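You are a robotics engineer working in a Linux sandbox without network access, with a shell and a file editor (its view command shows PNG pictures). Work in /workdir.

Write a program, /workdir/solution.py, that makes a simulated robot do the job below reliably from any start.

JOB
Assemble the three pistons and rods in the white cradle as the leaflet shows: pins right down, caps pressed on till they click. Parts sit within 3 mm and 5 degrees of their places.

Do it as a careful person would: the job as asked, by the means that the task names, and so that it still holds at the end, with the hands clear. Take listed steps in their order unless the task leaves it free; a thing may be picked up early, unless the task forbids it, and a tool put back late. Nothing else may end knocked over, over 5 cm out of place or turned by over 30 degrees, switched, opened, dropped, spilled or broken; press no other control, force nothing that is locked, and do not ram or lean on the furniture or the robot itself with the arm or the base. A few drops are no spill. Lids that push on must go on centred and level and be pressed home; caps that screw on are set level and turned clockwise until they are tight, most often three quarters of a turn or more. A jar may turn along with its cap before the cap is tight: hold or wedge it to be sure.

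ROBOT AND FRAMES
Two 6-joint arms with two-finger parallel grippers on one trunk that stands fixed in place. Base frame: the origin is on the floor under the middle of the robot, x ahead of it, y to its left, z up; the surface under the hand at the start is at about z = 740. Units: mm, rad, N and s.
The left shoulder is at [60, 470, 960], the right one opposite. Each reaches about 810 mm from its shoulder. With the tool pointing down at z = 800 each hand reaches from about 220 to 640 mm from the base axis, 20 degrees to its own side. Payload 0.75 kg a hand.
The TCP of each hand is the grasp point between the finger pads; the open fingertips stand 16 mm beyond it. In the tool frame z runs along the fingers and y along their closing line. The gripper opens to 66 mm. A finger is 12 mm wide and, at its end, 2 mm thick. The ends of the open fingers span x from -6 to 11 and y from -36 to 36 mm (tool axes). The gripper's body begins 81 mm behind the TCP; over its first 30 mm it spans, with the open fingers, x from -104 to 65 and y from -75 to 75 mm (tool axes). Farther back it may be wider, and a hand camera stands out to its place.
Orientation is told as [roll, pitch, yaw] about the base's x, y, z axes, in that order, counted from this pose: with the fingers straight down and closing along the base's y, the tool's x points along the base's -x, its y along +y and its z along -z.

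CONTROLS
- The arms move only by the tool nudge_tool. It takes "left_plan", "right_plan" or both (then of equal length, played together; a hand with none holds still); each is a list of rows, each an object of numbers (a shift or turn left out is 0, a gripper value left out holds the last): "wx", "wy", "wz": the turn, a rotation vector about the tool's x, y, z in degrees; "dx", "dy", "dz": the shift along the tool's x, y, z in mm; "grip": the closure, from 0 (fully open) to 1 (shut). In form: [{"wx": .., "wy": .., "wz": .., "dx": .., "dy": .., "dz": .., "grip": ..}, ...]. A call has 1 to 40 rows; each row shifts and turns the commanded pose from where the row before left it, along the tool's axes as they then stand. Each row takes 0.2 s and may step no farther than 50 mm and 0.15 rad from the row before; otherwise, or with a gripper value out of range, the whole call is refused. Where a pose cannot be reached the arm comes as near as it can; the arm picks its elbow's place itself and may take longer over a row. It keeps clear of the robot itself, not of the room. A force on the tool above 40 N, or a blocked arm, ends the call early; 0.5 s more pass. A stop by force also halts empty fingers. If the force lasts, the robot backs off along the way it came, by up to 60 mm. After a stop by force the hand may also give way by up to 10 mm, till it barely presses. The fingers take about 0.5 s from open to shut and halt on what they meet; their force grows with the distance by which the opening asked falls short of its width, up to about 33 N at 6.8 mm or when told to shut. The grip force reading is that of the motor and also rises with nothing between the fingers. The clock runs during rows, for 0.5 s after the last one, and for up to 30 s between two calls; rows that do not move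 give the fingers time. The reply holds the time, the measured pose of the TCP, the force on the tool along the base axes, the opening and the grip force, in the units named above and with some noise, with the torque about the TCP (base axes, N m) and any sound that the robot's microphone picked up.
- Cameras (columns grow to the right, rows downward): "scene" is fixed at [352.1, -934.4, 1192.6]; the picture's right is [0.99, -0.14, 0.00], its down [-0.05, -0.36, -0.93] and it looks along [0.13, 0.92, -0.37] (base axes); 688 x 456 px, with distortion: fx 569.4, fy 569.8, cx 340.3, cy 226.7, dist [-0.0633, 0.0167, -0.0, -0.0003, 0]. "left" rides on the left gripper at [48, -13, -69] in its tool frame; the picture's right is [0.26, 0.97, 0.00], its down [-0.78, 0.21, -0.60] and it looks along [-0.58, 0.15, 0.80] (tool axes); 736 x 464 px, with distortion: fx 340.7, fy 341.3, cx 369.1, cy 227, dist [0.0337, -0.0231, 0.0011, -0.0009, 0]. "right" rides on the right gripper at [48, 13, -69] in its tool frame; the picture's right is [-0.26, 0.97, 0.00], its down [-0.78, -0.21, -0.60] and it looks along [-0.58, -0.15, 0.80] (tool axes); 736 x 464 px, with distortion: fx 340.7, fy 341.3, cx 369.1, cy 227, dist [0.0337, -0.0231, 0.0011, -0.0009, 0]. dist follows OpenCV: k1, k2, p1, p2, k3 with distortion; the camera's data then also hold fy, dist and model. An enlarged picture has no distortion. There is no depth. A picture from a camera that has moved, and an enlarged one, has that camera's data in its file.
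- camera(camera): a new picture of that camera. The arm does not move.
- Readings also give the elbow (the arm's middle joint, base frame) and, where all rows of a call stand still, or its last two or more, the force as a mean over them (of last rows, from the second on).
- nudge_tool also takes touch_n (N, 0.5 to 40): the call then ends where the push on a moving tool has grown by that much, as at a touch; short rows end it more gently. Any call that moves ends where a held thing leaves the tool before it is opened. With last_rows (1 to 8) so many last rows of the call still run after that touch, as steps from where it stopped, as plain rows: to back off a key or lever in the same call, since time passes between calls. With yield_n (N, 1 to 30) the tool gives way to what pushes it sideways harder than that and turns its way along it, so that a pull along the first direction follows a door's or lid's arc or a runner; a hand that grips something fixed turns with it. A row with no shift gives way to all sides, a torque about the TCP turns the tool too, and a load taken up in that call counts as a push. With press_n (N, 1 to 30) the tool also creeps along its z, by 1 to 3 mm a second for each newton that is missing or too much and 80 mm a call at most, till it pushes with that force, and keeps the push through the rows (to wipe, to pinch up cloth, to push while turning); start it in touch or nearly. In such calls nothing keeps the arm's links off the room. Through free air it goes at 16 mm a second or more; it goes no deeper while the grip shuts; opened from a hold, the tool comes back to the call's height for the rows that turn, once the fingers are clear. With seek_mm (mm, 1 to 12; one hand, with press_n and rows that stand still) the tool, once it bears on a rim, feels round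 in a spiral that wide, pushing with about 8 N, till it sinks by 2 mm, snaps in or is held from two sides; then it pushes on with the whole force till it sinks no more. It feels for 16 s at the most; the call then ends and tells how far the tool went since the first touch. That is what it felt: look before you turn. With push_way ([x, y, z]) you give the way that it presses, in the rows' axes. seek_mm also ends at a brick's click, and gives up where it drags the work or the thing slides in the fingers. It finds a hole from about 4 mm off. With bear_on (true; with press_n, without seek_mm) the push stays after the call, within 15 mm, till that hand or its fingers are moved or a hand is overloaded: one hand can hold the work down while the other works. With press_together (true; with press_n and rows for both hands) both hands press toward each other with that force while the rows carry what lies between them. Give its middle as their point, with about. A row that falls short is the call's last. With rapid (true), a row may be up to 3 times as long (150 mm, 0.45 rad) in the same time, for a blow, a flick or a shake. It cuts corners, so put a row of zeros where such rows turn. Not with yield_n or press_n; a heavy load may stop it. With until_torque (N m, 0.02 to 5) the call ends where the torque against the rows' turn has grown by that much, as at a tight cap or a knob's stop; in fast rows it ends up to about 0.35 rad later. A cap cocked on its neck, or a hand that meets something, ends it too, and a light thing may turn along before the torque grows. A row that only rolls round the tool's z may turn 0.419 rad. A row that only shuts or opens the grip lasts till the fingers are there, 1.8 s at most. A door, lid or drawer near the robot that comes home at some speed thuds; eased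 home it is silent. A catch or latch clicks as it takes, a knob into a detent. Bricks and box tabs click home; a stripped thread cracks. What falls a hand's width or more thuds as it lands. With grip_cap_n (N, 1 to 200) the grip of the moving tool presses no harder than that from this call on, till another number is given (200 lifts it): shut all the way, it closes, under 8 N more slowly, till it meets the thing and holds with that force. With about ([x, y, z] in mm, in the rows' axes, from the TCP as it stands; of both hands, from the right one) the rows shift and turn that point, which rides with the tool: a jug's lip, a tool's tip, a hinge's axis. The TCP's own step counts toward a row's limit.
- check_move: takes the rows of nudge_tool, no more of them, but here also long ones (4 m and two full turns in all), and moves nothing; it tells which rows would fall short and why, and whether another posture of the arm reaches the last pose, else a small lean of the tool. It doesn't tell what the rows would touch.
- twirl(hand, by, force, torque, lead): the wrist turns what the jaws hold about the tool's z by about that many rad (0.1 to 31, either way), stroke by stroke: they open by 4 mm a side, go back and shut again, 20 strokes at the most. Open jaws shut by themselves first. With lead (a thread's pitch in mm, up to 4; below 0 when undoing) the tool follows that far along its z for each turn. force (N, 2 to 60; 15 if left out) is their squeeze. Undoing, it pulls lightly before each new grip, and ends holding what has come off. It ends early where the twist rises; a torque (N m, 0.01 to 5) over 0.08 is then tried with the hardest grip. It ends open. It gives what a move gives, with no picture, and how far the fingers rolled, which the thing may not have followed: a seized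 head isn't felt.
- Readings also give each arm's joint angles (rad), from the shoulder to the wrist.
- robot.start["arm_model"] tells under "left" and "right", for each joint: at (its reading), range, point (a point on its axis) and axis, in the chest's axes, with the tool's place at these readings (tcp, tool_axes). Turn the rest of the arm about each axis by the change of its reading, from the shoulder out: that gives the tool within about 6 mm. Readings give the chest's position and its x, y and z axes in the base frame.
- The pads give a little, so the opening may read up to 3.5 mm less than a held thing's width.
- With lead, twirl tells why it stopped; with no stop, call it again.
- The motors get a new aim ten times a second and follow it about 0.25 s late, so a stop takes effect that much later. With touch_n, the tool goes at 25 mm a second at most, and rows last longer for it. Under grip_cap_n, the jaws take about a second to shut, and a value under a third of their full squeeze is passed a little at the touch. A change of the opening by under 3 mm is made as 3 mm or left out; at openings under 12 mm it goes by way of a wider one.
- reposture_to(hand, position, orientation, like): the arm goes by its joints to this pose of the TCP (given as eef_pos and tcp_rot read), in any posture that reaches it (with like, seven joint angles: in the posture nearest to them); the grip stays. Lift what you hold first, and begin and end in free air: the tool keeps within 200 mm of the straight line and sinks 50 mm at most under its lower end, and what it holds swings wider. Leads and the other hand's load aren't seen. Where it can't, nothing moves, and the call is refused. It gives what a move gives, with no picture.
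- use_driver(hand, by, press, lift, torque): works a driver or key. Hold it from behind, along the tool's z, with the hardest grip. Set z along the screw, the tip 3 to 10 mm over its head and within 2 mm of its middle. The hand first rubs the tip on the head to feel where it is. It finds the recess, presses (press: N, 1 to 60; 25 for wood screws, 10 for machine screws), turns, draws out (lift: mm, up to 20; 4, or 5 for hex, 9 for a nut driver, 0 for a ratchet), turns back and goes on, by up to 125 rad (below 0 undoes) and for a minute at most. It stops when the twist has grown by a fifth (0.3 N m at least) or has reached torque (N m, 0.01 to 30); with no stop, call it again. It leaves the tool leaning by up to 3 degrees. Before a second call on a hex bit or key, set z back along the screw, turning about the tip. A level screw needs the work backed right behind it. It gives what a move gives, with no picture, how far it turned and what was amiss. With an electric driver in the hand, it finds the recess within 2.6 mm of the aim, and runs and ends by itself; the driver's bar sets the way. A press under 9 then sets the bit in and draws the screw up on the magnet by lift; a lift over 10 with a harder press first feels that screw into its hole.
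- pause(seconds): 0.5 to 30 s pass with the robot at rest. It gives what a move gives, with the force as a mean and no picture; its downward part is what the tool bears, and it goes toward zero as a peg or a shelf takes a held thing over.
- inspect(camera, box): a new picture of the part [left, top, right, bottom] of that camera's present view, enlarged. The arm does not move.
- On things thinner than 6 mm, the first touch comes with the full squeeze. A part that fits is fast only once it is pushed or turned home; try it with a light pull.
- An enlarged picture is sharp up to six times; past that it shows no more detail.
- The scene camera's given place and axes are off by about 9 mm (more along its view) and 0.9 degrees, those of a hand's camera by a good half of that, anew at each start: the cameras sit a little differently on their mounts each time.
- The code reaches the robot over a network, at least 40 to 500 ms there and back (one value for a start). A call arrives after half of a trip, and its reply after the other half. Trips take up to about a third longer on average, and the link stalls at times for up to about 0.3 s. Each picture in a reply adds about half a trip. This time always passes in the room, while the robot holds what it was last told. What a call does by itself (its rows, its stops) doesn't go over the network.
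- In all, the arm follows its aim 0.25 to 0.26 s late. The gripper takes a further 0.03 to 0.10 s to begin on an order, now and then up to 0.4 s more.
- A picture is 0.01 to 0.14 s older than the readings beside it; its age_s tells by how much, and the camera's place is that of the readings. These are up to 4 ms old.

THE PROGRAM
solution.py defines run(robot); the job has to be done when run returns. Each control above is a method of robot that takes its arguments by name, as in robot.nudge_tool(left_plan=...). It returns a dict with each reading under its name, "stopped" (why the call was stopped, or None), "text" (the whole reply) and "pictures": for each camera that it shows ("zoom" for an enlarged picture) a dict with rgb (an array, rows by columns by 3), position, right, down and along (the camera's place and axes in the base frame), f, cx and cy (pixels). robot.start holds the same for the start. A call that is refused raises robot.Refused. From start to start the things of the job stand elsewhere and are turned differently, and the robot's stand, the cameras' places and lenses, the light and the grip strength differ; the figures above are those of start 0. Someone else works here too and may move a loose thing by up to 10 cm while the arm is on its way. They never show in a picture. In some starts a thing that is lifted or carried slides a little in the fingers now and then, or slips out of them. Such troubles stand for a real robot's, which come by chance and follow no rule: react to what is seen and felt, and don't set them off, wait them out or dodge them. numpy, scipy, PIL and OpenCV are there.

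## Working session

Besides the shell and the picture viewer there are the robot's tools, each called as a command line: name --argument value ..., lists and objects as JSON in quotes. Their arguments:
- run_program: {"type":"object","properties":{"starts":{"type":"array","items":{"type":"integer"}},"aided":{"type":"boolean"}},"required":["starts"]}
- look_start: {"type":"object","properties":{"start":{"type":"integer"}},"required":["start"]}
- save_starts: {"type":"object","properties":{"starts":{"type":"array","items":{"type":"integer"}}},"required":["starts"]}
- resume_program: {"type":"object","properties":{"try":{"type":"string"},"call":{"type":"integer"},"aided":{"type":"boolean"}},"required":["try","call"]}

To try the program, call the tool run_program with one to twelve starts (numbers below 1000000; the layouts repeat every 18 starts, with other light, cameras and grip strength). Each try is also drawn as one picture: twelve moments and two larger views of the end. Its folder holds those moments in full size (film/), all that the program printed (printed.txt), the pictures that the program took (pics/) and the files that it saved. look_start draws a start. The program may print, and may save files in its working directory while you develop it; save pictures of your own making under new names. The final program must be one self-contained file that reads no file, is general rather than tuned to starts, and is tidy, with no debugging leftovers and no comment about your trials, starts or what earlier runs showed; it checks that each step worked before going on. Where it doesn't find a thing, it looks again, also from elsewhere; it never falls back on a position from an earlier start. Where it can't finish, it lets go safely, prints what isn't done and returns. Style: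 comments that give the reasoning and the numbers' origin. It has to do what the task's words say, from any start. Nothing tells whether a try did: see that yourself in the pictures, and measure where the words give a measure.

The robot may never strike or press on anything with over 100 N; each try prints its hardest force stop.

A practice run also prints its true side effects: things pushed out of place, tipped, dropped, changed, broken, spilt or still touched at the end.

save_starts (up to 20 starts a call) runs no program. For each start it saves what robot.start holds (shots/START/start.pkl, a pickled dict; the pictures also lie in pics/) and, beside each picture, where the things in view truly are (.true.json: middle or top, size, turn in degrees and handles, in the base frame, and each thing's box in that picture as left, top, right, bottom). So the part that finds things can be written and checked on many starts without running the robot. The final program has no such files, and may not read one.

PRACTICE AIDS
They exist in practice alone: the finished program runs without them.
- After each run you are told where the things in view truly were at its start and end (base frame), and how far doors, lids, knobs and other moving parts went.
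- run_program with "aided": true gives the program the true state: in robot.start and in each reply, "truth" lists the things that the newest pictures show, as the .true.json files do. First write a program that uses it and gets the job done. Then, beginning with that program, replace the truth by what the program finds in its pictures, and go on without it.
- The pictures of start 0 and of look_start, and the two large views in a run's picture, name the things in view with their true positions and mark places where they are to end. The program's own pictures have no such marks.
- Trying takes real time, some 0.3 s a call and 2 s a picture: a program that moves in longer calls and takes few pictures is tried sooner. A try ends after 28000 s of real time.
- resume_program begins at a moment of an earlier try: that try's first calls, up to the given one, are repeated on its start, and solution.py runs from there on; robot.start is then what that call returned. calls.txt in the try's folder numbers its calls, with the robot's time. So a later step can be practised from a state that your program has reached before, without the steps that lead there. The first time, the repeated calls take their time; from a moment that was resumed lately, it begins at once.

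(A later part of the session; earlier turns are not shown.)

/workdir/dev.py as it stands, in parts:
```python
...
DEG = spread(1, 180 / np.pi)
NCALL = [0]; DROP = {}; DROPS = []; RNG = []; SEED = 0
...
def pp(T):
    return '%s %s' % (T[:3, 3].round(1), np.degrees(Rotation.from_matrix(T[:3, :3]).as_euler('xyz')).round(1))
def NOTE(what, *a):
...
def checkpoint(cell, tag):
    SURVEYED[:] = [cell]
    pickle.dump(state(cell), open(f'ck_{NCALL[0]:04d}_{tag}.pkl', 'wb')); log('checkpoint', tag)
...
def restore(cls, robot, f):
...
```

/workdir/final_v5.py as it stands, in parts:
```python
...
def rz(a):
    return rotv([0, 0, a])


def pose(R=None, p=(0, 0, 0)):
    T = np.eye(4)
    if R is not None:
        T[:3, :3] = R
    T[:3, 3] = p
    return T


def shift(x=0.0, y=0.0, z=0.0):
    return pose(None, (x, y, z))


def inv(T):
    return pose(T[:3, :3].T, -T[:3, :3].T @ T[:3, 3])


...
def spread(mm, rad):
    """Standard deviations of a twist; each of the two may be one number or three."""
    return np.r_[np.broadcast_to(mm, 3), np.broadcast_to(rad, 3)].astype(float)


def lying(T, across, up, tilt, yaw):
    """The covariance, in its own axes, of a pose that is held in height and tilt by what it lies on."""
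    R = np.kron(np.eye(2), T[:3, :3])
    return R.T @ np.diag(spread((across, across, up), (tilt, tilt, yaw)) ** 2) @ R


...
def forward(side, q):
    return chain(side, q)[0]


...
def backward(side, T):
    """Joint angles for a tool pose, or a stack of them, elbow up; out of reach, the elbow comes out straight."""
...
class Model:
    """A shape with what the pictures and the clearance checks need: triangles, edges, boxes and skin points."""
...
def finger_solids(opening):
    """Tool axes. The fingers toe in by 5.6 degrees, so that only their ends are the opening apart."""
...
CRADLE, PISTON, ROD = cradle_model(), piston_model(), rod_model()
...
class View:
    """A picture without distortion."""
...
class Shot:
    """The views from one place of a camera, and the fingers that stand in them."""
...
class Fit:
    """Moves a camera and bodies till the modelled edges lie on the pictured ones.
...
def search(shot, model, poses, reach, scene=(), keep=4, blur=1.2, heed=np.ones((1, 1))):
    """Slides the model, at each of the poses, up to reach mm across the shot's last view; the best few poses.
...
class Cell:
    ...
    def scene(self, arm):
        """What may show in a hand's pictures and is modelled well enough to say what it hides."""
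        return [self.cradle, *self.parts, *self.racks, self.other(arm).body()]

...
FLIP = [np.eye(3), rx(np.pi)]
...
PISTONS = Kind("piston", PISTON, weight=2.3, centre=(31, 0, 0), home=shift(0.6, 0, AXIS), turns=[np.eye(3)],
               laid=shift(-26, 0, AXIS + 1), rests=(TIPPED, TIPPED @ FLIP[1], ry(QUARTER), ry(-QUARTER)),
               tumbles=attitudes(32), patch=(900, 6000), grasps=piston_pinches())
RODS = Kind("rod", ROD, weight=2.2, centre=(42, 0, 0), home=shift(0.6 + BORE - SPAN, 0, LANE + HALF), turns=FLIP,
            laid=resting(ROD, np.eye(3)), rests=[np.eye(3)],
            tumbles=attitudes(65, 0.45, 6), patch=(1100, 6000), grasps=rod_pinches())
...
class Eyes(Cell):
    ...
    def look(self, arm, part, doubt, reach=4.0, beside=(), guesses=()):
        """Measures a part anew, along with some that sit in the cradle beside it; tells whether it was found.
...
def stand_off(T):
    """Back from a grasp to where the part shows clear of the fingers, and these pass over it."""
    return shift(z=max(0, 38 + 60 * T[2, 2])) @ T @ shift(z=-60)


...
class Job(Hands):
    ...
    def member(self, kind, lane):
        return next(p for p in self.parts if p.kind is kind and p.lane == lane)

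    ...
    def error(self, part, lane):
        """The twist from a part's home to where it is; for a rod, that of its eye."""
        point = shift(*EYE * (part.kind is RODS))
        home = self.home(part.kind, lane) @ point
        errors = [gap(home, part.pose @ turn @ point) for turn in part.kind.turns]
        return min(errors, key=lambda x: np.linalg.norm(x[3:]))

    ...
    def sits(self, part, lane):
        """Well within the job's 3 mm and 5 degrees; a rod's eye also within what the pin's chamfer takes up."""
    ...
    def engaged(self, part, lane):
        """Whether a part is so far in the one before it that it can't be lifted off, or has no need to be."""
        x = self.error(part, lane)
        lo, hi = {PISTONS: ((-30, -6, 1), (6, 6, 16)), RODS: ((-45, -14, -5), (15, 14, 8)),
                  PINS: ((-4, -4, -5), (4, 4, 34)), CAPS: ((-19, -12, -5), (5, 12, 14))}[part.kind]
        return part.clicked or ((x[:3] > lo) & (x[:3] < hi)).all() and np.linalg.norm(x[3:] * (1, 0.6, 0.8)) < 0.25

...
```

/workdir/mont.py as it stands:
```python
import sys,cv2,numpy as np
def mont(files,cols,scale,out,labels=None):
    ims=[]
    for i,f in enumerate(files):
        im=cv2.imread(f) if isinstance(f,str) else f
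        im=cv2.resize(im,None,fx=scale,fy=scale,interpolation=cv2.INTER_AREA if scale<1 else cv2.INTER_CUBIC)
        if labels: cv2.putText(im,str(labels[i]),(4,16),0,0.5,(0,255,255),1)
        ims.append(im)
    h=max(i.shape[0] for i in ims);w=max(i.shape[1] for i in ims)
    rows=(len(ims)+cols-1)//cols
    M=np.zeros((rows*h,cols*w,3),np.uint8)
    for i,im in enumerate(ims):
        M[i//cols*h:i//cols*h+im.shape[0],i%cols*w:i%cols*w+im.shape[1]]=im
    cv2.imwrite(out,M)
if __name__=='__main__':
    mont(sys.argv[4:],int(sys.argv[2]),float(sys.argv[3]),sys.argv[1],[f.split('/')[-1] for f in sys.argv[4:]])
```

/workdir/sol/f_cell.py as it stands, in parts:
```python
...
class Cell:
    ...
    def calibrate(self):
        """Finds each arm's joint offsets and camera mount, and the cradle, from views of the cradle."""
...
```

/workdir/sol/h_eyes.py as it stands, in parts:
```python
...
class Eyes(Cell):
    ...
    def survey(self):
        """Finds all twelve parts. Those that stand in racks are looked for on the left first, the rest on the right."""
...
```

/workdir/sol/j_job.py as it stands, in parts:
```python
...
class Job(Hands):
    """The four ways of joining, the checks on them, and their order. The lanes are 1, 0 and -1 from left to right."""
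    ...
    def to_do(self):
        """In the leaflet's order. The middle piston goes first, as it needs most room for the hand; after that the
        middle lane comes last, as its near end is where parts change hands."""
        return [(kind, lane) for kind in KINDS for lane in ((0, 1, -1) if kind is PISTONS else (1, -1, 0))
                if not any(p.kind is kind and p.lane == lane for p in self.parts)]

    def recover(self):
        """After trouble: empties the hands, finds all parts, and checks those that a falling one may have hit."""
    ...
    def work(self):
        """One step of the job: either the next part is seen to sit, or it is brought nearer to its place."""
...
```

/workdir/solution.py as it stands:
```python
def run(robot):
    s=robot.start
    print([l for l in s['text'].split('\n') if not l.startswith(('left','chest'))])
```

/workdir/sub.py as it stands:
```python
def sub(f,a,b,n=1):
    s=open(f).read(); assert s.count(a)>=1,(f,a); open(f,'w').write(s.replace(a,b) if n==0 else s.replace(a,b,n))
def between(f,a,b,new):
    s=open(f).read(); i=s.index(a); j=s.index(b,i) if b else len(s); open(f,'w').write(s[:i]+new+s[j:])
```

```bash
cd /workdir && cp final_v5.py solution.py; grep -n "def grip" -A125 sol/i_hands.py | cut -d- -f2- ; grep -n "def engaged" -A12 sol/j_job.py | cut -d- -f2-
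```

```text
84:    def grip(self, arm, part, grasp):
        """Looks at a part from close by and grips it."""
        G, width, _ = grasp
        part.pose = self.best_turn(arm, part, part.pose, G, width)[1]
        part.missed.append(part.pose @ G)
        self.travel(arm, stand_off(part.pose @ G))
        if not self.look(arm, part, ASKEW if part.askew else lying(part.pose, 5, 3, 0.015, 0.06), 6.0):
            self.lose(part)
            raise Trouble(f"the {part.kind.name} is not where it was")
        part.pose = min(part.pose @ part.kind.turns, key=lambda T: distance(stand_off(T @ G), arm.tool))
        if self.best_turn(arm, part, part.pose, G, width)[0] <= 0:
            raise Trouble(f"the {part.kind.name} needs another grasp")
        if abs(arm.opening - span(width)) > 3:
            arm.open_to(span(width))
        # Beside a piston or cap the open fingers have 4 to 5 mm of room, and a finger that bears on a cap flips it.
        left = arm.descend(part.pose @ G, within=1.0, plumb=13)
        NOTE('at grasp', left, gap(part.pose @ G, arm.tool) * DEG)
        if np.linalg.norm(left) > 5:
            raise Trouble(f"the fingers did not get round the {part.kind.name}")
        arm.open_to(0)
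        NOTE('shut', arm.opening, gap(part.pose @ G, arm.tool) * DEG)
        # The pads give by up to 3.5 mm.
        if not width - 4.5 < arm.opening < width + 2.5:
            arm.open_to(span(width))
            raise Trouble(f"the fingers did not close on the {part.kind.name} as they should")
        part.missed.pop()
        arm.source = arm.tool
        # The fingers centre the part along their closing line; in the other ways it stays where it lay.
        arm.load, arm.hold = part, shift(*gap(arm.tool, part.pose @ G)[:3] * (1, 0, 1)) @ inv(G)

    def take(self, arm, part, grasp):
        """Grips a part, lifts it and sees how it sits in the fingers."""
        self.grip(arm, part, grasp)
        arm.glide(shift(z=35) @ arm.tool, 8)
        self.check_hold(arm, 3.0)

    def check_hold(self, arm, reach=2.0, beside=()):
        """Measures the part in the fingers, where it may have slid, along with the cradle and parts beside it."""
        part = arm.load
        if not self.look(arm, part, spread(reach, 0.03 * reach), reach, beside):
            raise Trouble(f"the {part.kind.name} has slid in the fingers")
        NOTE('hold', pp(inv(arm.hold)))

    def bring(self, arm, site, above, beside=()):
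        """Carries the load to a height above a site, and looks. A site is a function that gives a pose, as a look
        may mend what it rests on. Gives such a function again, for the like-looking pose that suits the hand."""
        marks, at = self.best_turn(arm, arm.load, site(), inv(arm.hold), arm.opening)
        if marks <= 0:
            raise Trouble(f"the {arm.load.kind.name} sits too badly in the fingers")
        turn = inv(site()) @ at
        self.travel(arm, shift(z=above) @ site() @ turn @ inv(arm.hold))
        self.check_hold(arm, beside=beside)
        return lambda: site() @ turn

    def lower(self, arm, at, sink=0.7, plumb=0):
        """Lowers the load on to what will bear it."""
        arm.descend(shift(z=-sink) @ at @ inv(arm.hold), apply(arm.hold, arm.load.kind.centre), 1.0, 5.0, plumb)
        NOTE('lowered', gap(at, arm.load.pose) * DEG)

    def let_go(self, arm):
        """Opens the fingers without a push on them, and backs off."""
        arm.relax()
        arm.load.askew, arm.load = False, None
        arm.open_to(span(arm.opening))
        arm.glide(stand_off(arm.tool), 15)

    def set_down(self, arm, at):
        """Leaves the load at a pose, and sees how it has come to lie."""
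        part = arm.load
        at = self.bring(arm, lambda: at, 25)()
        self.lower(arm, at)
        self.let_go(arm)
        part.pose = at
        if not self.look(arm, part, lying(at, 3, 1, 0.03, 0.05)):
            self.lose(part)

    def free_hand(self, arm):
        """After trouble: empties a hand, or finds what has fallen from it. Shut fingers would hide much from view."""
        part = arm.load
        if arm.opening < 5:
            arm.load = None
            arm.glide(shift(z=30) @ arm.tool if part else stand_off(arm.tool))
            arm.open_to(66)
            if part:
                self.lose(part)
        elif part:
            # Only what has something right under it may be let go where it is.
            if self.clearance(part.pose, part.model.skin, self.things(but=part)) > 2:
                at = arm.source @ arm.hold       # if the hand has no better place, back where it came from
                for places in (self.stops(part), self.stops(part, True)):
                    ways = [self.best_turn(arm, part, T, inv(arm.hold), arm.opening) for T in places]
                    if any(marks > 0 for marks, _ in ways):
                        at = max(ways, key=lambda way: way[0])[1]
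                        break
                self.travel(arm, shift(z=30) @ at @ inv(arm.hold))
                self.lower(arm, at)
            self.let_go(arm)
            if not self.look(arm, part, ASKEW):
                self.lose(part)

45:    def engaged(self, part, lane):
        """Whether a part is so far in the one before it that it can't be lifted off, or has no need to be."""
        x = self.error(part, lane)
        lo, hi = {PISTONS: ((-30, -6, 1), (6, 6, 16)), RODS: ((-45, -14, -5), (15, 14, 8)),
                  PINS: ((-4, -4, -5), (4, 4, 34)), CAPS: ((-19, -12, -5), (5, 12, 14))}[part.kind]
        return part.clicked or ((x[:3] > lo) & (x[:3] < hi)).all() and np.linalg.norm(x[3:] * (1, 0.6, 0.8)) < 0.25

    # ---------------------------------------------------------------------------------------------------------- pistons

    def seat_piston(self, arm, lane):
        """The piston has 1.5 mm of room between the lane's end and the stop, so it goes down along the stop."""
        piston = arm.load
        at = shift(z=-12) @ self.bring(arm, lambda: shift(z=12) @ self.home(PISTONS, lane), 22)()
```

View /workdir/runs/067_start208/pics/417_zoom.png

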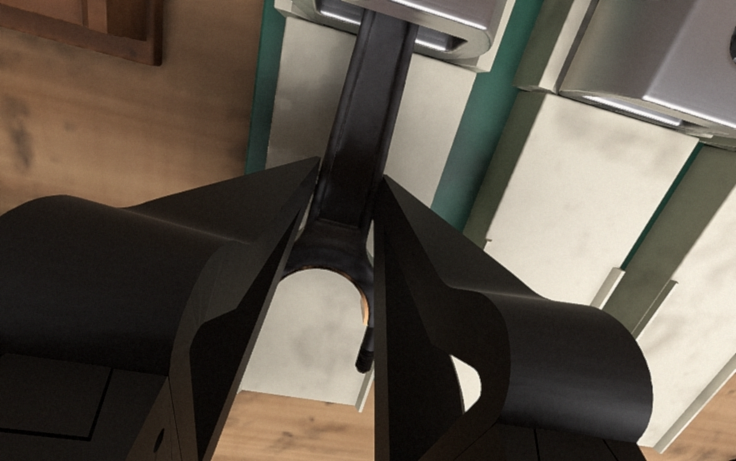

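```bash
cd /workdir && cat > solution.py <<'E'
def run(robot):
    print([l for l in robot.start['text'].split('\n') if not l.startswith(('right','chest'))])
E
grep -n "def open_to" -A16 sol/e_arm.py | cut -d- -f2-; grep -n "def relax" -A14 sol/e_arm.py | cut -d- -f2-;  grep -n "def rod_pinches" -A16 sol/g_kinds.py | cut -d- -f2-; grep -n "^def span" -A5 sol/*.py | cut -d- -f3-
```

```text
104:    def open_to(self, opening):
        self.send([self.aim], grip=1 - opening / 66)

    def bend(self, q, force, point):
        """By how much the joints' aims must lead for the tool to bear with a force at one of its points."""
        return force @ jacobian(self.side, q, apply(forward(self.side, q), point))[:3] / STIFFNESS

    def neutral(self, q):
        """The aim at which the joints, with the load that they carry, would stay at q even without friction."""
        aim = q - self.offset - self.sag
        if self.load:
            aim = aim + self.bend(q, np.array([0, 0, self.load.kind.weight]), apply(self.hold, self.load.kind.centre))
        return aim

    def relax(self):
        """Takes all push off the tool, which then stays where it is when the fingers open."""
        neutral = self.neutral(self.joints)
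118:    def relax(self):
        """Takes all push off the tool, which then stays where it is when the fingers open."""
        neutral = self.neutral(self.joints)
        if (np.abs(self.aim - neutral) > self.friction + 0.01).any():
            self.send([neutral + np.clip(self.aim - neutral, -0.5 * self.friction, 0.5 * self.friction)])

    def follow(self, path, speed):
        """Goes through true joint vectors, at up to speed mm a row, easing in and out."""
        start = self.joints
        path = np.array([start, *path])
        poses = [forward(self.side, q) for q in path]
        legs = [distance(A, B) + 1e-6 for A, B in zip(poses, poses[1:])]
        run = np.r_[0, np.cumsum(legs)]
        n = int(np.ceil(1.6 * run[-1] / speed))
        marks = run[-1] * (1 - np.cos(np.pi * np.arange(n + 1) / n)) / 2
36:def rod_pinches():
    """As near to a rod's centre of mass as the fingers' lean lets them come without meeting the big end."""
    big_end, fingers = Body(Model(half_bearing(13.4)), np.eye(4)), Model(finger_solids(19)).skin
    for x in (41, 47, 55):
        for G, width, cost in pinches(19, (x - 41) / 70, (x, 0, 0), 2):
            if big_end.distance(apply(G, fingers)).min() > -1:
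                yield G, width, cost + 0.15 * abs(G[0, 2])
    yield from pinches(55, 0.7, (7, 0, 0), 0, 10)       # across the big end, where the shank can't be got at


def cap_pinches():
    """Between its two ends, high enough to clear the lanes' lips. One that stands on an end is taken by its faces."""
    yield from pinches(55, 0, (-6, 0, 0), -2)
    for point in laid(arc(20, 120, 240, 5), 2, 0):
        yield from pinches(2 * HALF, 0.3, point, 4, 10, QUARTER)


sol/i_hands.py:3:def span(width):
    """The opening with which the fingers come and go."""
    return min(66.0, width + 20)


def stand_off(T):
```

resume_program --try "067_start208" --call 375

```text
start 208: the program ran to its end; ended at 470 s after 0 calls; force stops 0; side effects: pr rod is still touched; picture: runs/072_start208/film.png
truly, at the start (base frame, mm): piston middle [578.0, 402.0, 779.0], turned -84.0 degrees; connecting rod middle [607.0, -187.0, 748.0], turned -84.0 degrees; gudgeon pin middle [451.0, 328.0, 763.0], turned -84.0 degrees; piston middle [587.0, 313.0, 779.0], turned -84.0 degrees; connecting rod middle [676.0, -263.0, 748.0], turned -75.0 degrees; gudgeon pin middle [455.0, 280.0, 763.0], turned -84.0 degrees; piston middle [595.0, 223.0, 779.0], turned -84.0 degrees; connecting rod middle [633.0, -403.0, 748.0], turned -120.0 degrees; gudgeon pin middle [460.0, 232.0, 763.0], turned -84.0 degrees; big-end cap middle [394.0, -94.0, 748.0], turned -74.0 degrees; big-end cap middle [437.0, -275.0, 748.0], turned -59.0 degrees; big-end cap middle [501.0, -288.0, 748.0], turned -55.0 degrees
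truly, at the end (base frame, mm): piston middle [645.0, -73.0, 779.0], turned -83.0 degrees; connecting rod middle [567.0, 100.0, 778.0], turned -84.0 degrees; gudgeon pin middle [451.0, 328.0, 763.0], turned -84.0 degrees; piston middle [628.0, 106.0, 779.0], turned -84.0 degrees; connecting rod middle [676.0, -263.0, 748.0], turned -75.0 degrees; gudgeon pin middle [455.0, 280.0, 763.0], turned -84.0 degrees; piston middle [636.0, 16.0, 779.0], turned -85.0 degrees; connecting rod middle [633.0, -403.0, 748.0], turned -120.0 degrees; gudgeon pin middle [460.0, 232.0, 763.0], turned -84.0 degrees; big-end cap middle [394.0, -94.0, 748.0], turned -74.0 degrees; big-end cap middle [437.0, -275.0, 748.0], turned -59.0 degrees; big-end cap middle [501.0, -288.0, 748.0], turned -55.0 degrees; leaflet middle [857.0, 89.0, 873.0], turned -93.0 degrees
['t: 470.2', 'left_eef_pos: [554.2, 88.5, 791.5]', 'left_tcp_rot: [-0.014, 0.336, -3.051]', 'left_ft_force: [2.7, -4.4, 3.4]', 'left_mean force: [2.3, -2.87, 3.53]', 'left_torque: [0.22, 0.13, -0.02]', 'left_gripper_width: 19.1', 'left_grip_force: 33.2', 'left_joint angles: [0.738, 1.049, 0.0, 0.785, -0.288, 1.101, -2.206]', 'left_elbow: [274.0, 275.0, 1058.0]', "left joints allow a turn about the tool's z of: [0.698, -5.236]"]
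```

resume_program --try "067_start208" --call 376

```text
start 208: the program ran to its end; ended at 472 s after 0 calls; force stops 0; side effects: pr rod is still touched; picture: runs/073_start208/film.png
truly, at the start (base frame, mm): piston middle [578.0, 402.0, 779.0], turned -84.0 degrees; connecting rod middle [607.0, -187.0, 748.0], turned -84.0 degrees; gudgeon pin middle [451.0, 328.0, 763.0], turned -84.0 degrees; piston middle [587.0, 313.0, 779.0], turned -84.0 degrees; connecting rod middle [676.0, -263.0, 748.0], turned -75.0 degrees; gudgeon pin middle [455.0, 280.0, 763.0], turned -84.0 degrees; piston middle [595.0, 223.0, 779.0], turned -84.0 degrees; connecting rod middle [633.0, -403.0, 748.0], turned -120.0 degrees; gudgeon pin middle [460.0, 232.0, 763.0], turned -84.0 degrees; big-end cap middle [394.0, -94.0, 748.0], turned -74.0 degrees; big-end cap middle [437.0, -275.0, 748.0], turned -59.0 degrees; big-end cap middle [501.0, -288.0, 748.0], turned -55.0 degrees
truly, at the end (base frame, mm): piston middle [645.0, -73.0, 779.0], turned -83.0 degrees; connecting rod middle [564.0, 102.0, 790.0], turned -86.0 degrees; gudgeon pin middle [451.0, 328.0, 763.0], turned -84.0 degrees; piston middle [629.0, 107.0, 780.0], turned -84.0 degrees; connecting rod middle [676.0, -263.0, 748.0], turned -75.0 degrees; gudgeon pin middle [455.0, 280.0, 763.0], turned -84.0 degrees; piston middle [636.0, 16.0, 779.0], turned -85.0 degrees; connecting rod middle [633.0, -403.0, 748.0], turned -120.0 degrees; gudgeon pin middle [460.0, 232.0, 763.0], turned -84.0 degrees; big-end cap middle [394.0, -94.0, 748.0], turned -74.0 degrees; big-end cap middle [437.0, -275.0, 748.0], turned -59.0 degrees; big-end cap middle [501.0, -288.0, 748.0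], turned -55.0 degrees; leaflet middle [857.0, 89.0, 873.0], turned -93.0 degrees
['t: 472.4', 'left_eef_pos: [551.3, 91.5, 807.6]', 'left_tcp_rot: [-0.028, 0.319, -3.053]', 'left_ft_force: [-1.9, 1.8, -20.7]', 'left_torque: [-0.15, -0.31, -0.05]', 'left_gripper_width: 19.3', 'left_grip_force: 33.3', 'left_joint angles: [0.737, 1.025, 0.0, 0.773, -0.278, 1.157, -2.222]', 'left_elbow: [273.0, 276.9, 1065.1]', "left joints allow a turn about the tool's z of: [0.698, -5.236]"]
```

resume_program --try "067_start208" --call 378

```text
start 208: the program ran to its end; ended at 474 s after 0 calls; force stops 1, the hardest at 40 N; side effects: none; picture: runs/074_start208/film.png
truly, at the start (base frame, mm): piston middle [578.0, 402.0, 779.0], turned -84.0 degrees; connecting rod middle [607.0, -187.0, 748.0], turned -84.0 degrees; gudgeon pin middle [451.0, 328.0, 763.0], turned -84.0 degrees; piston middle [587.0, 313.0, 779.0], turned -84.0 degrees; connecting rod middle [676.0, -263.0, 748.0], turned -75.0 degrees; gudgeon pin middle [455.0, 280.0, 763.0], turned -84.0 degrees; piston middle [595.0, 223.0, 779.0], turned -84.0 degrees; connecting rod middle [633.0, -403.0, 748.0], turned -120.0 degrees; gudgeon pin middle [460.0, 232.0, 763.0], turned -84.0 degrees; big-end cap middle [394.0, -94.0, 748.0], turned -74.0 degrees; big-end cap middle [437.0, -275.0, 748.0], turned -59.0 degrees; big-end cap middle [501.0, -288.0, 748.0], turned -55.0 degrees
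truly, at the end (base frame, mm): piston middle [645.0, -73.0, 779.0], turned -83.0 degrees; connecting rod middle [558.0, 112.0, 780.0], turned -94.0 degrees; gudgeon pin middle [451.0, 328.0, 763.0], turned -84.0 degrees; piston middle [627.0, 106.0, 779.0], turned -86.0 degrees; connecting rod middle [676.0, -263.0, 748.0], turned -75.0 degrees; gudgeon pin middle [455.0, 280.0, 763.0], turned -84.0 degrees; piston middle [636.0, 16.0, 779.0], turned -85.0 degrees; connecting rod middle [633.0, -403.0, 748.0], turned -120.0 degrees; gudgeon pin middle [460.0, 232.0, 763.0], turned -84.0 degrees; big-end cap middle [394.0, -94.0, 748.0], turned -74.0 degrees; big-end cap middle [437.0, -275.0, 748.0], turned -59.0 degrees; big-end cap middle [501.0, -288.0, 748.0], turned -55.0 degrees; leaflet middle [857.0, 89.0, 873.0], turned -93.0 degrees
['t: 474.4', 'left_eef_pos: [547.5, 94.1, 822.9]', 'left_tcp_rot: [-0.054, 0.301, -3.058]', 'left_ft_force: [-0.1, -1.1, 1.2]', 'left_torque: [-0.04, -0.08, 0.04]', 'left_gripper_width: 0.0', 'left_grip_force: 25.0', 'left_joint angles: [0.74, 1.014, 0.0, 0.738, -0.274, 1.232, -2.239]', 'left_elbow: [271.0, 276.9, 1068.1]', "left joints allow a turn about the tool's z of: [0.698, -5.236]", 'stops so far: 1, the hardest at 40 N', 'stopped in row 6 (left hand): the force on the tool passed its limit at 40 N (the readings are from after the stop); the commanded pose is now the measured one']
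```

```bash
cd /workdir; cat mk.sh; cat > exp7.py <<'E'
def run(robot):
    job=Job(robot); job.calibrate(); job.survey(); checkpoint(job,'survey')
    while job.to_do()[0][0] is PISTONS or job.to_do()[0]==(RODS,1) and NCALL[0]<420:
        try: job.recover(); job.work()
        except Trouble as t: NOTE('TROUBLE',t)
    print(NCALL,TROUBLES)
E
cat sol_bak11/[a-y]_*.py dev.py exp7.py > solution.py; python3 -c "import solution"; sed -n 1,44p sol/j_job.py; grep -n "def look(" -A62 sol/h_eyes.py | cut -d- -f2- | tail -48
```

```text
#!/bin/bash
# mk.sh [extra files]: builds solution.py
cd /workdir; cat sol/[a-y]_*.py "$@" > solution.py; python3 -c "import solution"
# -------------------------------------------------------------------------------------------------------------- the job

EYE = np.array([SPAN, 0, 0])     # in a rod's axes


class Job(Hands):
    """The four ways of joining, the checks on them, and their order. The lanes are 1, 0 and -1 from left to right."""

    def member(self, kind, lane):
        return next(p for p in self.parts if p.kind is kind and p.lane == lane)

    def home(self, kind, lane):
        """Where a part is to end. Each goes by the one before it, since these have some play in the cradle."""
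        T = self.lane(lane) @ kind.home
        if kind is CAPS:
            rod = inv(T) @ self.member(RODS, lane).pose
            return T @ pose(rz(heading(rod)), (*rod[:2, 3], 0))
        if kind is not PISTONS:
            bore = apply(inv(T) @ self.member(PISTONS, lane).pose, (BORE, 0, 0))
            T = T @ shift(*(bore - EYE * (kind is RODS))[:2])
        return T

    def error(self, part, lane):
        """The twist from a part's home to where it is; for a rod, that of its eye."""
        point = shift(*EYE * (part.kind is RODS))
        home = self.home(part.kind, lane) @ point
        errors = [gap(home, part.pose @ turn @ point) for turn in part.kind.turns]
        return min(errors, key=lambda x: np.linalg.norm(x[3:]))

    def aside(self, part, lane):
        """How far from a lane's middle a part is; a rod or cap, at its split face."""
        return abs((inv(self.lane(lane)) @ part.pose)[1, 3])

    def sits(self, part, lane):
        """Well within the job's 3 mm and 5 degrees; a rod's eye also within what the pin's chamfer takes up."""
        x = self.error(part, lane) * spread(1, (1, 1, part.kind is not PINS))
        if part.kind is RODS:       # the crown stops its eye 1 mm past its place, so a little more is the look's error
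            x[0] -= np.clip(x[0] - 1, 0, 1)
        if self.aside(part, lane) > 2.8:
            return False
        NOTE('sits', part.kind.name, lane, x * DEG)
        return (np.linalg.norm(x[:2]) < (1.9 if part.kind is RODS else 2.5) and abs(x[2]) < 2
                and np.linalg.norm(x[3:]) < 0.06 and not part.unsure and (part.clicked or part.kind is not CAPS))

        """Measures a part anew, along with some that sit in the cradle beside it; tells whether it was found.

        Near the cradle they are measured against it. All that lies there is then set where this camera sees it,
        which cancels what is left of the arm's own error at this posture.
        """
        scene, near = self.scene(arm), [p for p in self.parts if self.cradle.distance(p.middle) < 60]
        local, loose = part in near, {part: doubt}
        for other in beside:
            other.pose = self.cradle.pose @ other.place
            loose[other] = lying(other.pose, *SEATED)
        shot = arm.shoot(*[(arm.tool[:3, 3], 1000)] * local,
                         *[(p.middle, 2.3 * p.model.radius + 4 * reach) for p in reversed(loose)])
        loose = {**loose, shot: CAMERA_SPREAD} if local else loose
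        before = {item: item.pose for item in loose}

        def beginnings():
            """A pose, its doubt, and by how much it has to fit better than the expected one."""
            yield before[part], doubt, 0
            yield from ((T, doubt, 0.04) for T in guesses)
            others = [b for b in scene if b is not part]
            if part.unsure:     # from its crown's side, a piston looks the same at any roll
                rolled = [before[part] @ pose(rx(a)) for a in np.radians(np.arange(15, 180, 15))]
                yield from ((T, ASKEW, 0.02) for T in search(shot, part.model, rolled, 10, others, 3))
            turned = jostled(part.model, before[part], 0.2, 2)
            yield from ((T, ASKEW, 0.1) for T in search(shot, part.model, turned, 16, others, 6))

        best, poses, askew = POOR, before, False
        for part.pose, loose[part], handicap in beginnings():
            fit = Fit(shot, loose, [self.cradle] * local, scene, reach)
            NOTE('look', fit, before)
            if fit.share[part] - handicap > best and fit.shown[part] > 1.5 * part.model.radius and self.possible(part):
                best, askew = fit.share[part] - handicap, loose[part] is ASKEW
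                poses = {item: item.pose for item in loose}
            for item in loose:
                item.pose = before[item]
            if best > SURE + 0.14 * part.unsure:
                break
        for item in loose:
            item.pose = poses[item]
        part.askew |= askew
        back = arm.tool @ arm.mount @ inv(shot.pose)
        for body in {self.cradle, *near, part}:
            body.pose = back @ body.pose
        if arm.load is part:
            arm.hold = inv(arm.tool) @ part.pose
        return best > POOR
```

run_program --starts '[208]'

```text
start 208: the program ran to its end; ended at 451 s after 368 calls; force stops 0; side effects: none; picture: runs/075_start208/film.png
truly, at the start (base frame, mm): piston middle [578.0, 402.0, 779.0], turned -84.0 degrees; connecting rod middle [607.0, -187.0, 748.0], turned -84.0 degrees; gudgeon pin middle [451.0, 328.0, 763.0], turned -84.0 degrees; piston middle [587.0, 313.0, 779.0], turned -84.0 degrees; connecting rod middle [676.0, -263.0, 748.0], turned -75.0 degrees; gudgeon pin middle [455.0, 280.0, 763.0], turned -84.0 degrees; piston middle [595.0, 223.0, 779.0], turned -84.0 degrees; connecting rod middle [633.0, -403.0, 748.0], turned -120.0 degrees; gudgeon pin middle [460.0, 232.0, 763.0], turned -84.0 degrees; big-end cap middle [394.0, -94.0, 748.0], turned -74.0 degrees; big-end cap middle [437.0, -275.0, 748.0], turned -59.0 degrees; big-end cap middle [501.0, -288.0, 748.0], turned -55.0 degrees
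truly, at the end (base frame, mm): piston middle [645.0, -73.0, 779.0], turned -84.0 degrees; connecting rod middle [567.0, 100.0, 778.0], turned -85.0 degrees; gudgeon pin middle [451.0, 328.0, 763.0], turned -84.0 degrees; piston middle [627.0, 106.0, 779.0], turned -84.0 degrees; connecting rod middle [676.0, -263.0, 748.0], turned -75.0 degrees; gudgeon pin middle [455.0, 280.0, 763.0], turned -84.0 degrees; piston middle [636.0, 17.0, 779.0], turned -85.0 degrees; connecting rod middle [633.0, -403.0, 748.0], turned -120.0 degrees; gudgeon pin middle [460.0, 232.0, 763.0], turned -84.0 degrees; big-end cap middle [394.0, -94.0, 748.0], turned -74.0 degrees; big-end cap middle [437.0, -275.0, 748.0], turned -59.0 degrees; big-end cap middle [501.0, -288.0, 748.0], turned -55.0 degrees; leaflet middle [857.0, 89.0, 873.0], turned -93.0 degrees
[368] []
```

```bash
cd /workdir && cp final_v5.py solution.py; grep -v "creep\| rec " runs/075_start208/log.txt | tail -14 | cut -c1-200; python3 mont.py /tmp/m.png 3 0.7 runs/067_start208/pics/{399,400,401,403,404}_zoom.png $(ls runs/075_start208/o*look*_0.jpg | tail -1); grep -n "def shoot" -A24 sol/e_arm.py | cut -d- -f2-
```

```text
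[351] look cradle share 0.43 shown 957 [609.6  17.1 742.3] [ 0.1 -0.   5.8] moved  sd 
[351] look rod share 0.13 shown 442 [519.3  95.7 769.8] [ 13.7 -21.6  -9.4] moved [ 11.11  -3.31 -11.56  11.69 -22.46 -12.28] sd [0.71 0.42 1.58 1.84 0.97 0.32]
[351] look piston share 0.38 shown 1229 [601.8 107.5 780.4] [-0.6 -0.3  5.9] moved [-0.19  0.54 -0.02 -0.01  0.    0.06] sd [0.62 0.38 0.23 0.27 0.26 0.41]
[351] look cradle share 0.42 shown 679 [609.6  17.1 742.3] [ 0.1 -0.   5.8] moved  sd 
[351] look rod share 0.21 shown 720 [508.7  97.4 789.5] [-23.3   9.9   1.9] moved [  0.84  -0.99   8.28 -21.89  10.98  -1.29] sd [1.02 0.28 0.52 0.84 0.27 0.26]
[351] look piston share 0.39 shown 1195 [601.8 107.3 780.4] [-0.6 -0.3  5.9] moved [-0.19  0.41 -0.04 -0.01  0.01  0.05] sd [0.65 0.39 0.24 0.27 0.26 0.39]
[351] hold [44.9 -0.4 15.5] [-178.9   19.6 -179.7]
[351] rod0 [-13.53  -0.14   1.35  -0.91  -0.04  -0.25]
[362] rod [-0.57 -0.44  1.38 -1.06  0.06 -0.5 ]
[368] look cradle share 0.83 shown 2626 [608.3  16.9 741.7] [0.  0.  5.9] moved  sd 
[368] look rod share 0.80 shown 946 [518.3  99.  778.2] [ 0. -0.  5.] moved [ 1.48 -0.06  0.    0.   -0.03 -0.31] sd [0.25 0.15 0.22 0.17 0.14 0.13]
[368] look piston share 0.80 shown 2956 [600.5 107.  779.8] [-0.6 -0.2  5.9] moved [-0.05  0.24  0.02  0.01  0.02 -0.  ] sd [0.34 0.14 0.22 0.24 0.21 0.23]
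[368] sits rod 1 [ 0.69 -1.14  0.05  0.   -0.03 -0.86]
[368] checkpoint rod1
242:    def shoot(self, *targets):
        """A view for each target (a place and how many mm across it), or else the whole view."""
        camera, lens = self.tool @ self.mount, self.lens
        size = np.array(lens["rgb"].shape[1::-1])
        boxes = []
        for place, across in targets or [(apply(camera, (0, 0, 1)), 9)]:
            P = apply(inv(camera), place)
            # Enlarging shows more detail up to six times.
            half = size / 2 * np.clip(across * lens["f"] / max(P[2], 1) / size[1], 1 / 6, 1)
            middle = np.clip(lens["f"] * P[:2] / max(P[2], 1) + (lens["cx"], lens["cy"]), half, size - half)
            box = [int(v) for v in (*(middle - half), *(middle + half))]
            if box not in boxes:
                boxes.append(box)
        views = [View(self.cell.call("inspect", camera=self.name, box=box)["pictures"]["zoom"]) for box in boxes]
        return Shot(camera, views, (self.hand()[0], inv(self.mount)))

    def sight(self, target, azimuth, tilt, away):
        """The tool pose that shows a place in the upper part of the picture, which the fingers leave free."""
        R = lean(azimuth, tilt)
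        ray = self.mount[:3, :3] @ (0, -0.34, 0.94)
        return pose(R, target - R @ (self.mount[:3, 3] + away * ray))

    def slant(self, at):
        """The angle between the camera's line of sight to a pose and that pose's z axis."""
        return np.arccos(abs(unit((inv(at) @ self.tool @ self.mount)[:3, 3])[2]))
```

View /tmp/m.png

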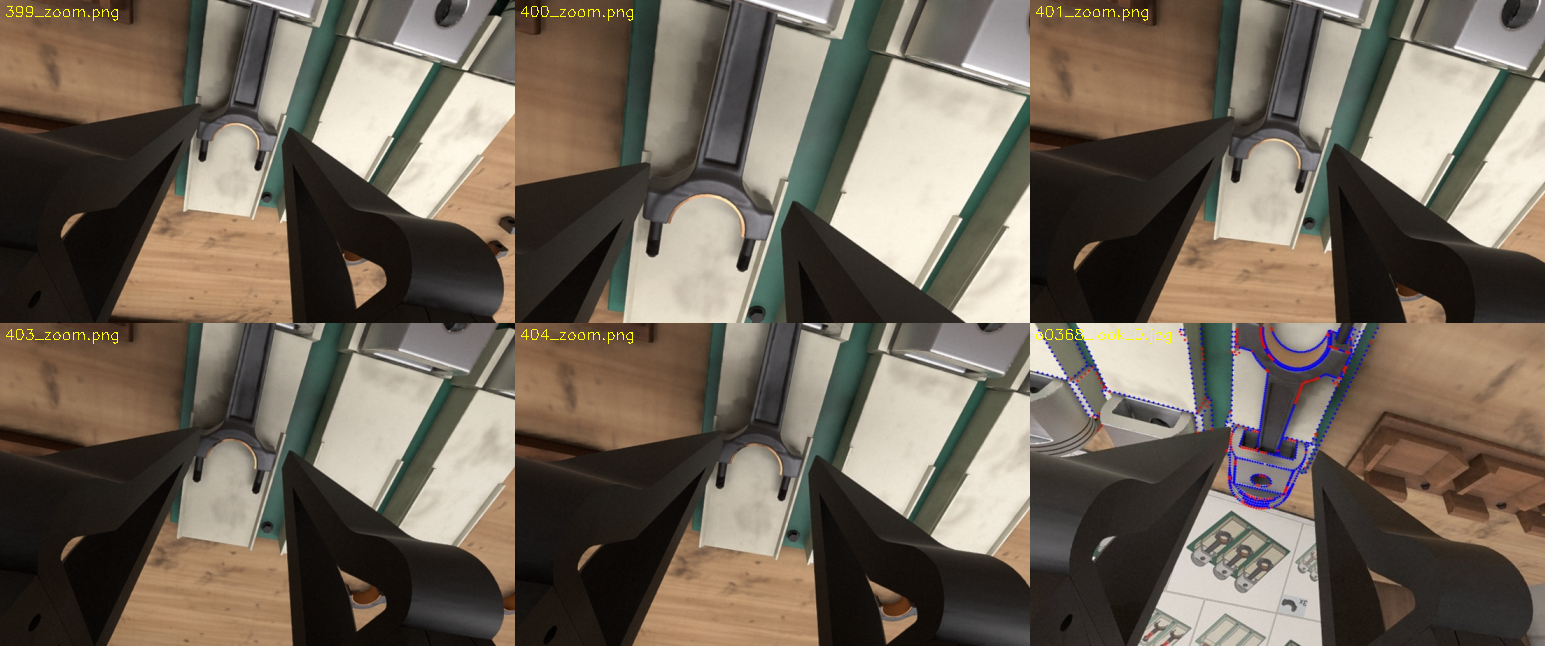

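```bash
cd /workdir && ./mk.sh dev.py exp7.py && grep "^\[351\] look" runs/075_start208/log.txt | head -3 | cut -c1-150; cat > t59.py <<'E'
import json; from solution import *; import solution as S
class R: start={}
os.chdir('/tmp'); W='/workdir/runs/'
def views(ns):
    out=[]
    for n in ns:
        d=json.load(open(W+f'067_start208/pics/{n}_zoom.json')); d['rgb']=cv2.imread(W+f'067_start208/pics/{n}_zoom.png')[...,::-1]; out.append(View(d))
    return out
for ns,by in (((399,400,401),True),((403,404),False)):
    job=restore(Job,R,W+'075_start208/ck_0368_rod1.pkl'); job.scene=lambda a:[job.cradle,*job.parts,*job.racks]
    rod,piston,L=job.member(RODS,1),job.member(PISTONS,1),job.arms[0]
    G=pose(Rotation.from_euler('xyz',[-178.9,19.6,-179.7],degrees=True).as_matrix(),(44.9,-0.4,15.5)); vs=views(ns)
    best=[]
    for F in FLIP:
      for spin in (0,np.pi):
        T=stand_off(rod.pose@pose(F)@G@pose(rz(spin)))@L.mount
        if T[2,3]<800: continue
        shot=Shot(T,vs,(Model(finger_solids(39)),inv(L.mount)))
        for C in search(shot,CRADLE,[job.cradle.pose],12,keep=3):
            shot.pose=job.cradle.pose@inv(C)@T
            for r in (6,3): f=Fit(shot,{shot:spread(5,0.03)},[job.cradle,rod],job.scene(0),r)
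            best.append((f.share[job.cradle],f.share[rod],shot.pose))
    b=max(best,key=lambda b:b[0]); print('camera',b[:2],pp(b[2]))
    rng=np.random.default_rng(0); keep={p:p.pose for p in job.scene(0)}
    S.NOTE=lambda w,*a: shares.append(round(a[0].share[rod],2)) if w=='look' else None
    for k in range(6):
        for p in keep: p.pose=keep[p]
        rod.askew=False; shares=[]; cam=shift(*rng.normal(0,0.7,3))@b[2]; rod.pose=rod.pose@shift(rng.normal(0,1.5),rng.normal(0,.5))
        class A: tool=cam@inv(L.mount); mount=L.mount; load=None; shoot=lambda *a:Shot(cam,vs,(Model(finger_solids(39)),inv(L.mount)))
        ok=job.look(A,rod,lying(rod.pose,1.5,0.25,0.003,0.02),2.5,[piston],[rod.pose]) if by else job.look(A,rod,lying(rod.pose,5,3,0.015,0.06),6.0)
        print(ok,np.array(shares),job.error(rod,1)*DEG,'sits',job.sits(rod,1),'engaged',job.engaged(rod,1),rod.askew)
E
python3 t59.py; cp final_v5.py solution.py
```

```text
[351] look cradle share 0.56 shown 695 [609.6  17.1 742.3] [ 0.1 -0.   5.8] moved  sd 
[351] look rod share 0.63 shown 667 [505.5  97.8 780. ] [-0.8 -0.1  5.6] moved [-2.35 -0.14 -1.22  0.22  0.44  0.16] sd [0.51 0.19 0.34 0.57 0.22 0.17
[351] look piston share 0.45 shown 1177 [601.9 107.3 780.4] [-0.6 -0.3  5.9] moved [-0.1   0.35  0.02  0.01 -0.04  0.06] sd [0.6  0.39 0.23 0.26 0.24 
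camera (np.float64(0.24536971856119685), np.float64(0.2824851245546481)) [555.7 110.8 946.7] [160.   -4.5 -70.2]
True [0.3  0.3  0.66 0.41 0.54 0.51 0.51 0.81] [-10.02  -1.26   6.84  -3.1  -13.86   0.11] sits False engaged True True
True [0.33 0.33 0.54 0.54 0.41 0.51 0.46 0.81] [-10.05  -1.06   6.76  -3.14 -13.88   0.16] sits False engaged True True
True [0.31 0.31 0.66 0.48 0.53 0.59 0.5  0.68] [-9.19 -1.56  0.64 -2.92 -8.5   0.02] sits False engaged True True
True [0.3  0.3  0.52 0.64 0.54 0.42 0.81] [-10.89  -1.49   5.63  -2.61 -13.42   0.25] sits False engaged True True
True [0.29 0.29 0.49 0.66 0.53 0.57 0.45 0.68] [-8.34 -1.06  2.06 -2.83 -8.8  -0.08] sits False engaged True True
True [0.32 0.32 0.66 0.51 0.57 0.53 0.82] [ -9.48  -1.61   5.1   -2.47 -13.12   0.16] sits False engaged True True
camera (np.float64(0.19348099674286734), np.float64(0.34881355105605955)) [561.5 108.8 938.7] [162.   -5.2 -70.9]
True [0.35 0.61 0.54 0.64 0.57 0.44 0.54] [ 9.47 -1.87 -3.94 -2.13  1.27 -1.44] sits False engaged True True
True [0.32 0.61 0.56 0.42 0.65 0.53 0.44] [ 9.31 -1.02 -5.03 -2.03  1.87 -1.42] sits False engaged False True
True [0.35 0.63 0.56 0.64 0.6  0.38 0.39] [ 9.89 -0.38  7.34 -1.62 -4.92 -0.74] sits False engaged True True
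True [0.35 0.54 0.63 0.6  0.54 0.59 0.66] [  7.85  -1.6    2.03 -11.19  -8.53  -0.61] sits False engaged True True
True [0.35 0.54 0.6  0.64 0.58 0.52 0.37] [10.19  0.31  6.49 -1.86 -4.09 -0.82] sits False engaged True True
True [0.32 0.61 0.55 0.63 0.58 0.66 0.55] [  8.27  -1.77   2.05 -11.55  -8.81  -0.63] sits False engaged True True
```

```bash
cd /workdir && ./mk.sh dev.py exp7.py && python3 - <<'E'
from sub import *
between('t59.py',"    for F in FLIP:","        shot=Shot(T","""    d=json.load(open(W+f'067_start208/pics/{ns[0]}_zoom.json')); told=pose(np.array([d['right'],d['down'],d['along']]).T,d['position'])
    nominal=pose(Rotation.from_matrix(np.array([[0.26,0.97,0],[-0.78,0.21,-0.6],[-0.58,0.15,0.8]]).T).as_matrix(),(48,-13,-69))
    told[:3,:3]=Rotation.from_matrix(told[:3,:3]).as_matrix()
    T0=forward(1,backward(1,told@inv(nominal))+L.offset)@L.mount; print('by the arm',pp(T0))
    for T in [T0]:
""")
sub('t59.py',"cam=shift(*rng.normal(0,0.7,3))@b[2]","cam=shift(*rng.normal(0,0.7,3))@(b[2] if k<3 else T0)")
E
python3 t59.py; cp final_v5.py solution.py; grep -n "CAMERA_SPREAD =" -B2 sol/*.py; grep -n "^class Fit" -A62 sol/d_*.py | cut -d- -f2-
```

```text
by the arm [591.5 117.5 933.3] [149.2  -4.  -69.9]
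camera (np.float64(0.7181826868381218), np.float64(0.5885260904564719)) [593.4 119.8 932.3] [148.2  -4.1 -70.7]
True [0.59 0.59 0.47 0.65 0.71 0.61 0.44 0.58] [-0.72 -2.01 -8.27  0.56  4.37 -1.09] sits False engaged False True
True [0.6  0.6  0.61 0.45 0.47 0.72 0.44 0.7 ] [ 0.93 -2.09 -8.57  0.56  4.6  -1.18] sits False engaged False True
True [0.59 0.59 0.45 0.62 0.71 0.71 0.39 0.33] [-0.68 -2.11 -8.57  0.5   4.5  -1.09] sits False engaged False True
True [0.61 0.61 0.72 0.71 0.31 0.61 0.45 0.39] [-0.35 -1.62 -6.84  0.73  3.31 -0.72] sits False engaged False True
True [0.61 0.61 0.72 0.71 0.61 0.43 0.47 0.45] [ 0.42 -1.69 -7.13  0.65  3.42 -0.71] sits False engaged False True
True [0.61 0.61 0.72 0.61 0.71 0.46 0.33 0.4 ] [ 0.42 -1.64 -7.02  0.74  3.42 -0.72] sits False engaged False True
by the arm [575.9 103.2 931.3] [154.3  -1.6 -70. ]
camera (np.float64(0.7014962642361048), np.float64(0.3299093943028198)) [568.  104.6 930.8] [153.8  -1.8 -70.4]
True [0.35 0.63 0.62 0.55 0.61 0.46 0.59] [-6.25 -0.44  1.84 -0.72 -0.25 -0.28] sits False engaged True True
True [0.36 0.55 0.63 0.61 0.62 0.65 0.36] [ -8.04   0.02  11.69  -4.14 -10.34   0.11] sits False engaged False True
True [0.36 0.54 0.62 0.64 0.48 0.65 0.54] [-8.57 -0.25 10.85 -4.11 -9.42  0.01] sits False engaged False True
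True [0.62 0.62 0.54 0.58 0.66 0.55 0.57] [ 0.79 -0.42  1.27  0.08 -0.09 -0.13] sits True engaged True False
True [0.62 0.62 0.59 0.58 0.46 0.35 0.55] [ 0.84 -0.25  1.22  0.02 -0.07 -0.1 ] sits True engaged True False
True [0.62 0.63 0.6  0.65 0.62 0.47 0.54] [ 0.86 -0.47  1.19  0.08 -0.09 -0.15] sits True engaged True False
sol/f_cell.py-1-# -------------------------------------------------------------------------------------------------------- the workplace
sol/f_cell.py-2-
sol/f_cell.py:3:CAMERA_SPREAD = spread(1.2, 0.005)      # of a calibrated hand camera's pose, from the residuals of calibrations
158:class Fit:
    """Moves a camera and bodies till the modelled edges lie on the pictured ones.

    loose: {shot or body: how far off it may be, as a spread or covariance in its own axes}; marks: bodies that
    stay, but whose edges hold the camera; scene: all bodies, for what hides what; reach: how far off the edges may
    lie, in mm. Afterwards, by body: share (of its visible edges that were found) and shown (mm of them); by shot or
    body: doubt (the covariance of its pose). A right pose has a share of 0.6 to 0.9, as some edges have no contrast;
    a wrong one finds about 0.35 by chance.
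    """

    def __init__(self, shot, loose, marks, scene, reach):
        self.slot = {item: slice(6 * i, 6 * i + 6) for i, item in enumerate(loose)}
        first = {item: item.pose for item in loose}
        prior = np.linalg.inv(block_diag(*(c if c.ndim == 2 else np.diag(c ** 2) for c in loose.values())))
        traced = [b for b in scene if b in loose or b in marks]
        # The search narrows by a third each round, to the 0.2 mm by which the models' sharp edges are off.
        rounds = int(np.log(reach / 0.2) / 0.4) + 3
        for n in range(rounds):
            if n in (0, rounds // 2, rounds - 2):
                outlines = [(shot, view, body, Outline(view, shot.placed(scene), scene.index(body)))
                            for view in shot.views for body in traced]
                outlines = [o for o in outlines if len(o[3].points) >= 5]
            rows = [self.rows(*o, max(0.2, reach * np.exp(-0.4 * n))) for o in outlines]
            J, r, worth = (np.concatenate(a) for a in zip(*rows, (np.zeros((0, len(prior))), [], [])))
            off, x = np.concatenate([gap(first[item], item.pose) for item in loose]), np.zeros(len(prior))
            for _ in range(5):
                # Wrong matches lose their weight; ten neighbouring points count as one measurement.
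                weight = worth / (1 + 2 * (r - J @ x) ** 2) ** 2 / 10
                info = J.T @ (J * weight[:, None])
                x = np.linalg.solve(info + prior, J.T @ (weight * r) - prior @ off)
            for item in loose:
                item.pose = item.pose @ twist(x[self.slot[item]])
        covariance = np.linalg.inv(info + prior)
        self.doubt = {item: covariance[s, s] for item, s in self.slot.items()}
        self.shown, found = {b: 0.0 for b in traced}, {b: 0.0 for b in traced}
        for (_, _, body, outline), (J, r, worth) in zip(outlines, rows):
            self.shown[body] += outline.shown
            found[body] += outline.shown * np.mean((worth > 0.15) & (np.abs(r - J @ x) < 1.5))
        self.share = {b: found[b] / max(self.shown[b], 1e-9) for b in traced}
        self.outlines, self.last = outlines, rows  # dev

    def rows(self, shot, view, body, outline, reach):
        """One outline's equations, in units of the search's width."""
        T = inv(shot.pose) @ body.pose
        P, n = apply(T, outline.points), outline.across
        sigma = np.clip(reach * view.f / np.median(P[:, 2]), 0.8, 40)
        r, worth = match(view, outline, view.project(P), sigma)
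        g = view.f / P[:, 2:] * np.c_[n, -(n * P[:, :2]).sum(1) / P[:, 2]]
        J = np.zeros((len(P), 6 * len(self.slot)))
        if shot in self.slot:
            J[:, self.slot[shot]] = -np.c_[g, np.cross(P, g)]
        if body in self.slot:
            g = g @ T[:3, :3]
            J[:, self.slot[body]] = np.c_[g, np.cross(outline.points, g)]
        return J / sigma, r / sigma, worth


def search(shot, model, poses, reach, scene=(), keep=4, blur=1.2, heed=np.ones((1, 1))):
    """Slides the model, at each of the poses, up to reach mm across the shot's last view; the best few poses.

    An edge counts for a place as far as it runs the same way as the model's edge, and against it where it
    crosses, so that clutter adds up to nothing. The picture is shrunk to pixels of a 40th of the model's radius, and
    its edges are smeared over blur of these, which has to be the more the rougher the poses are. heed is a map of
```

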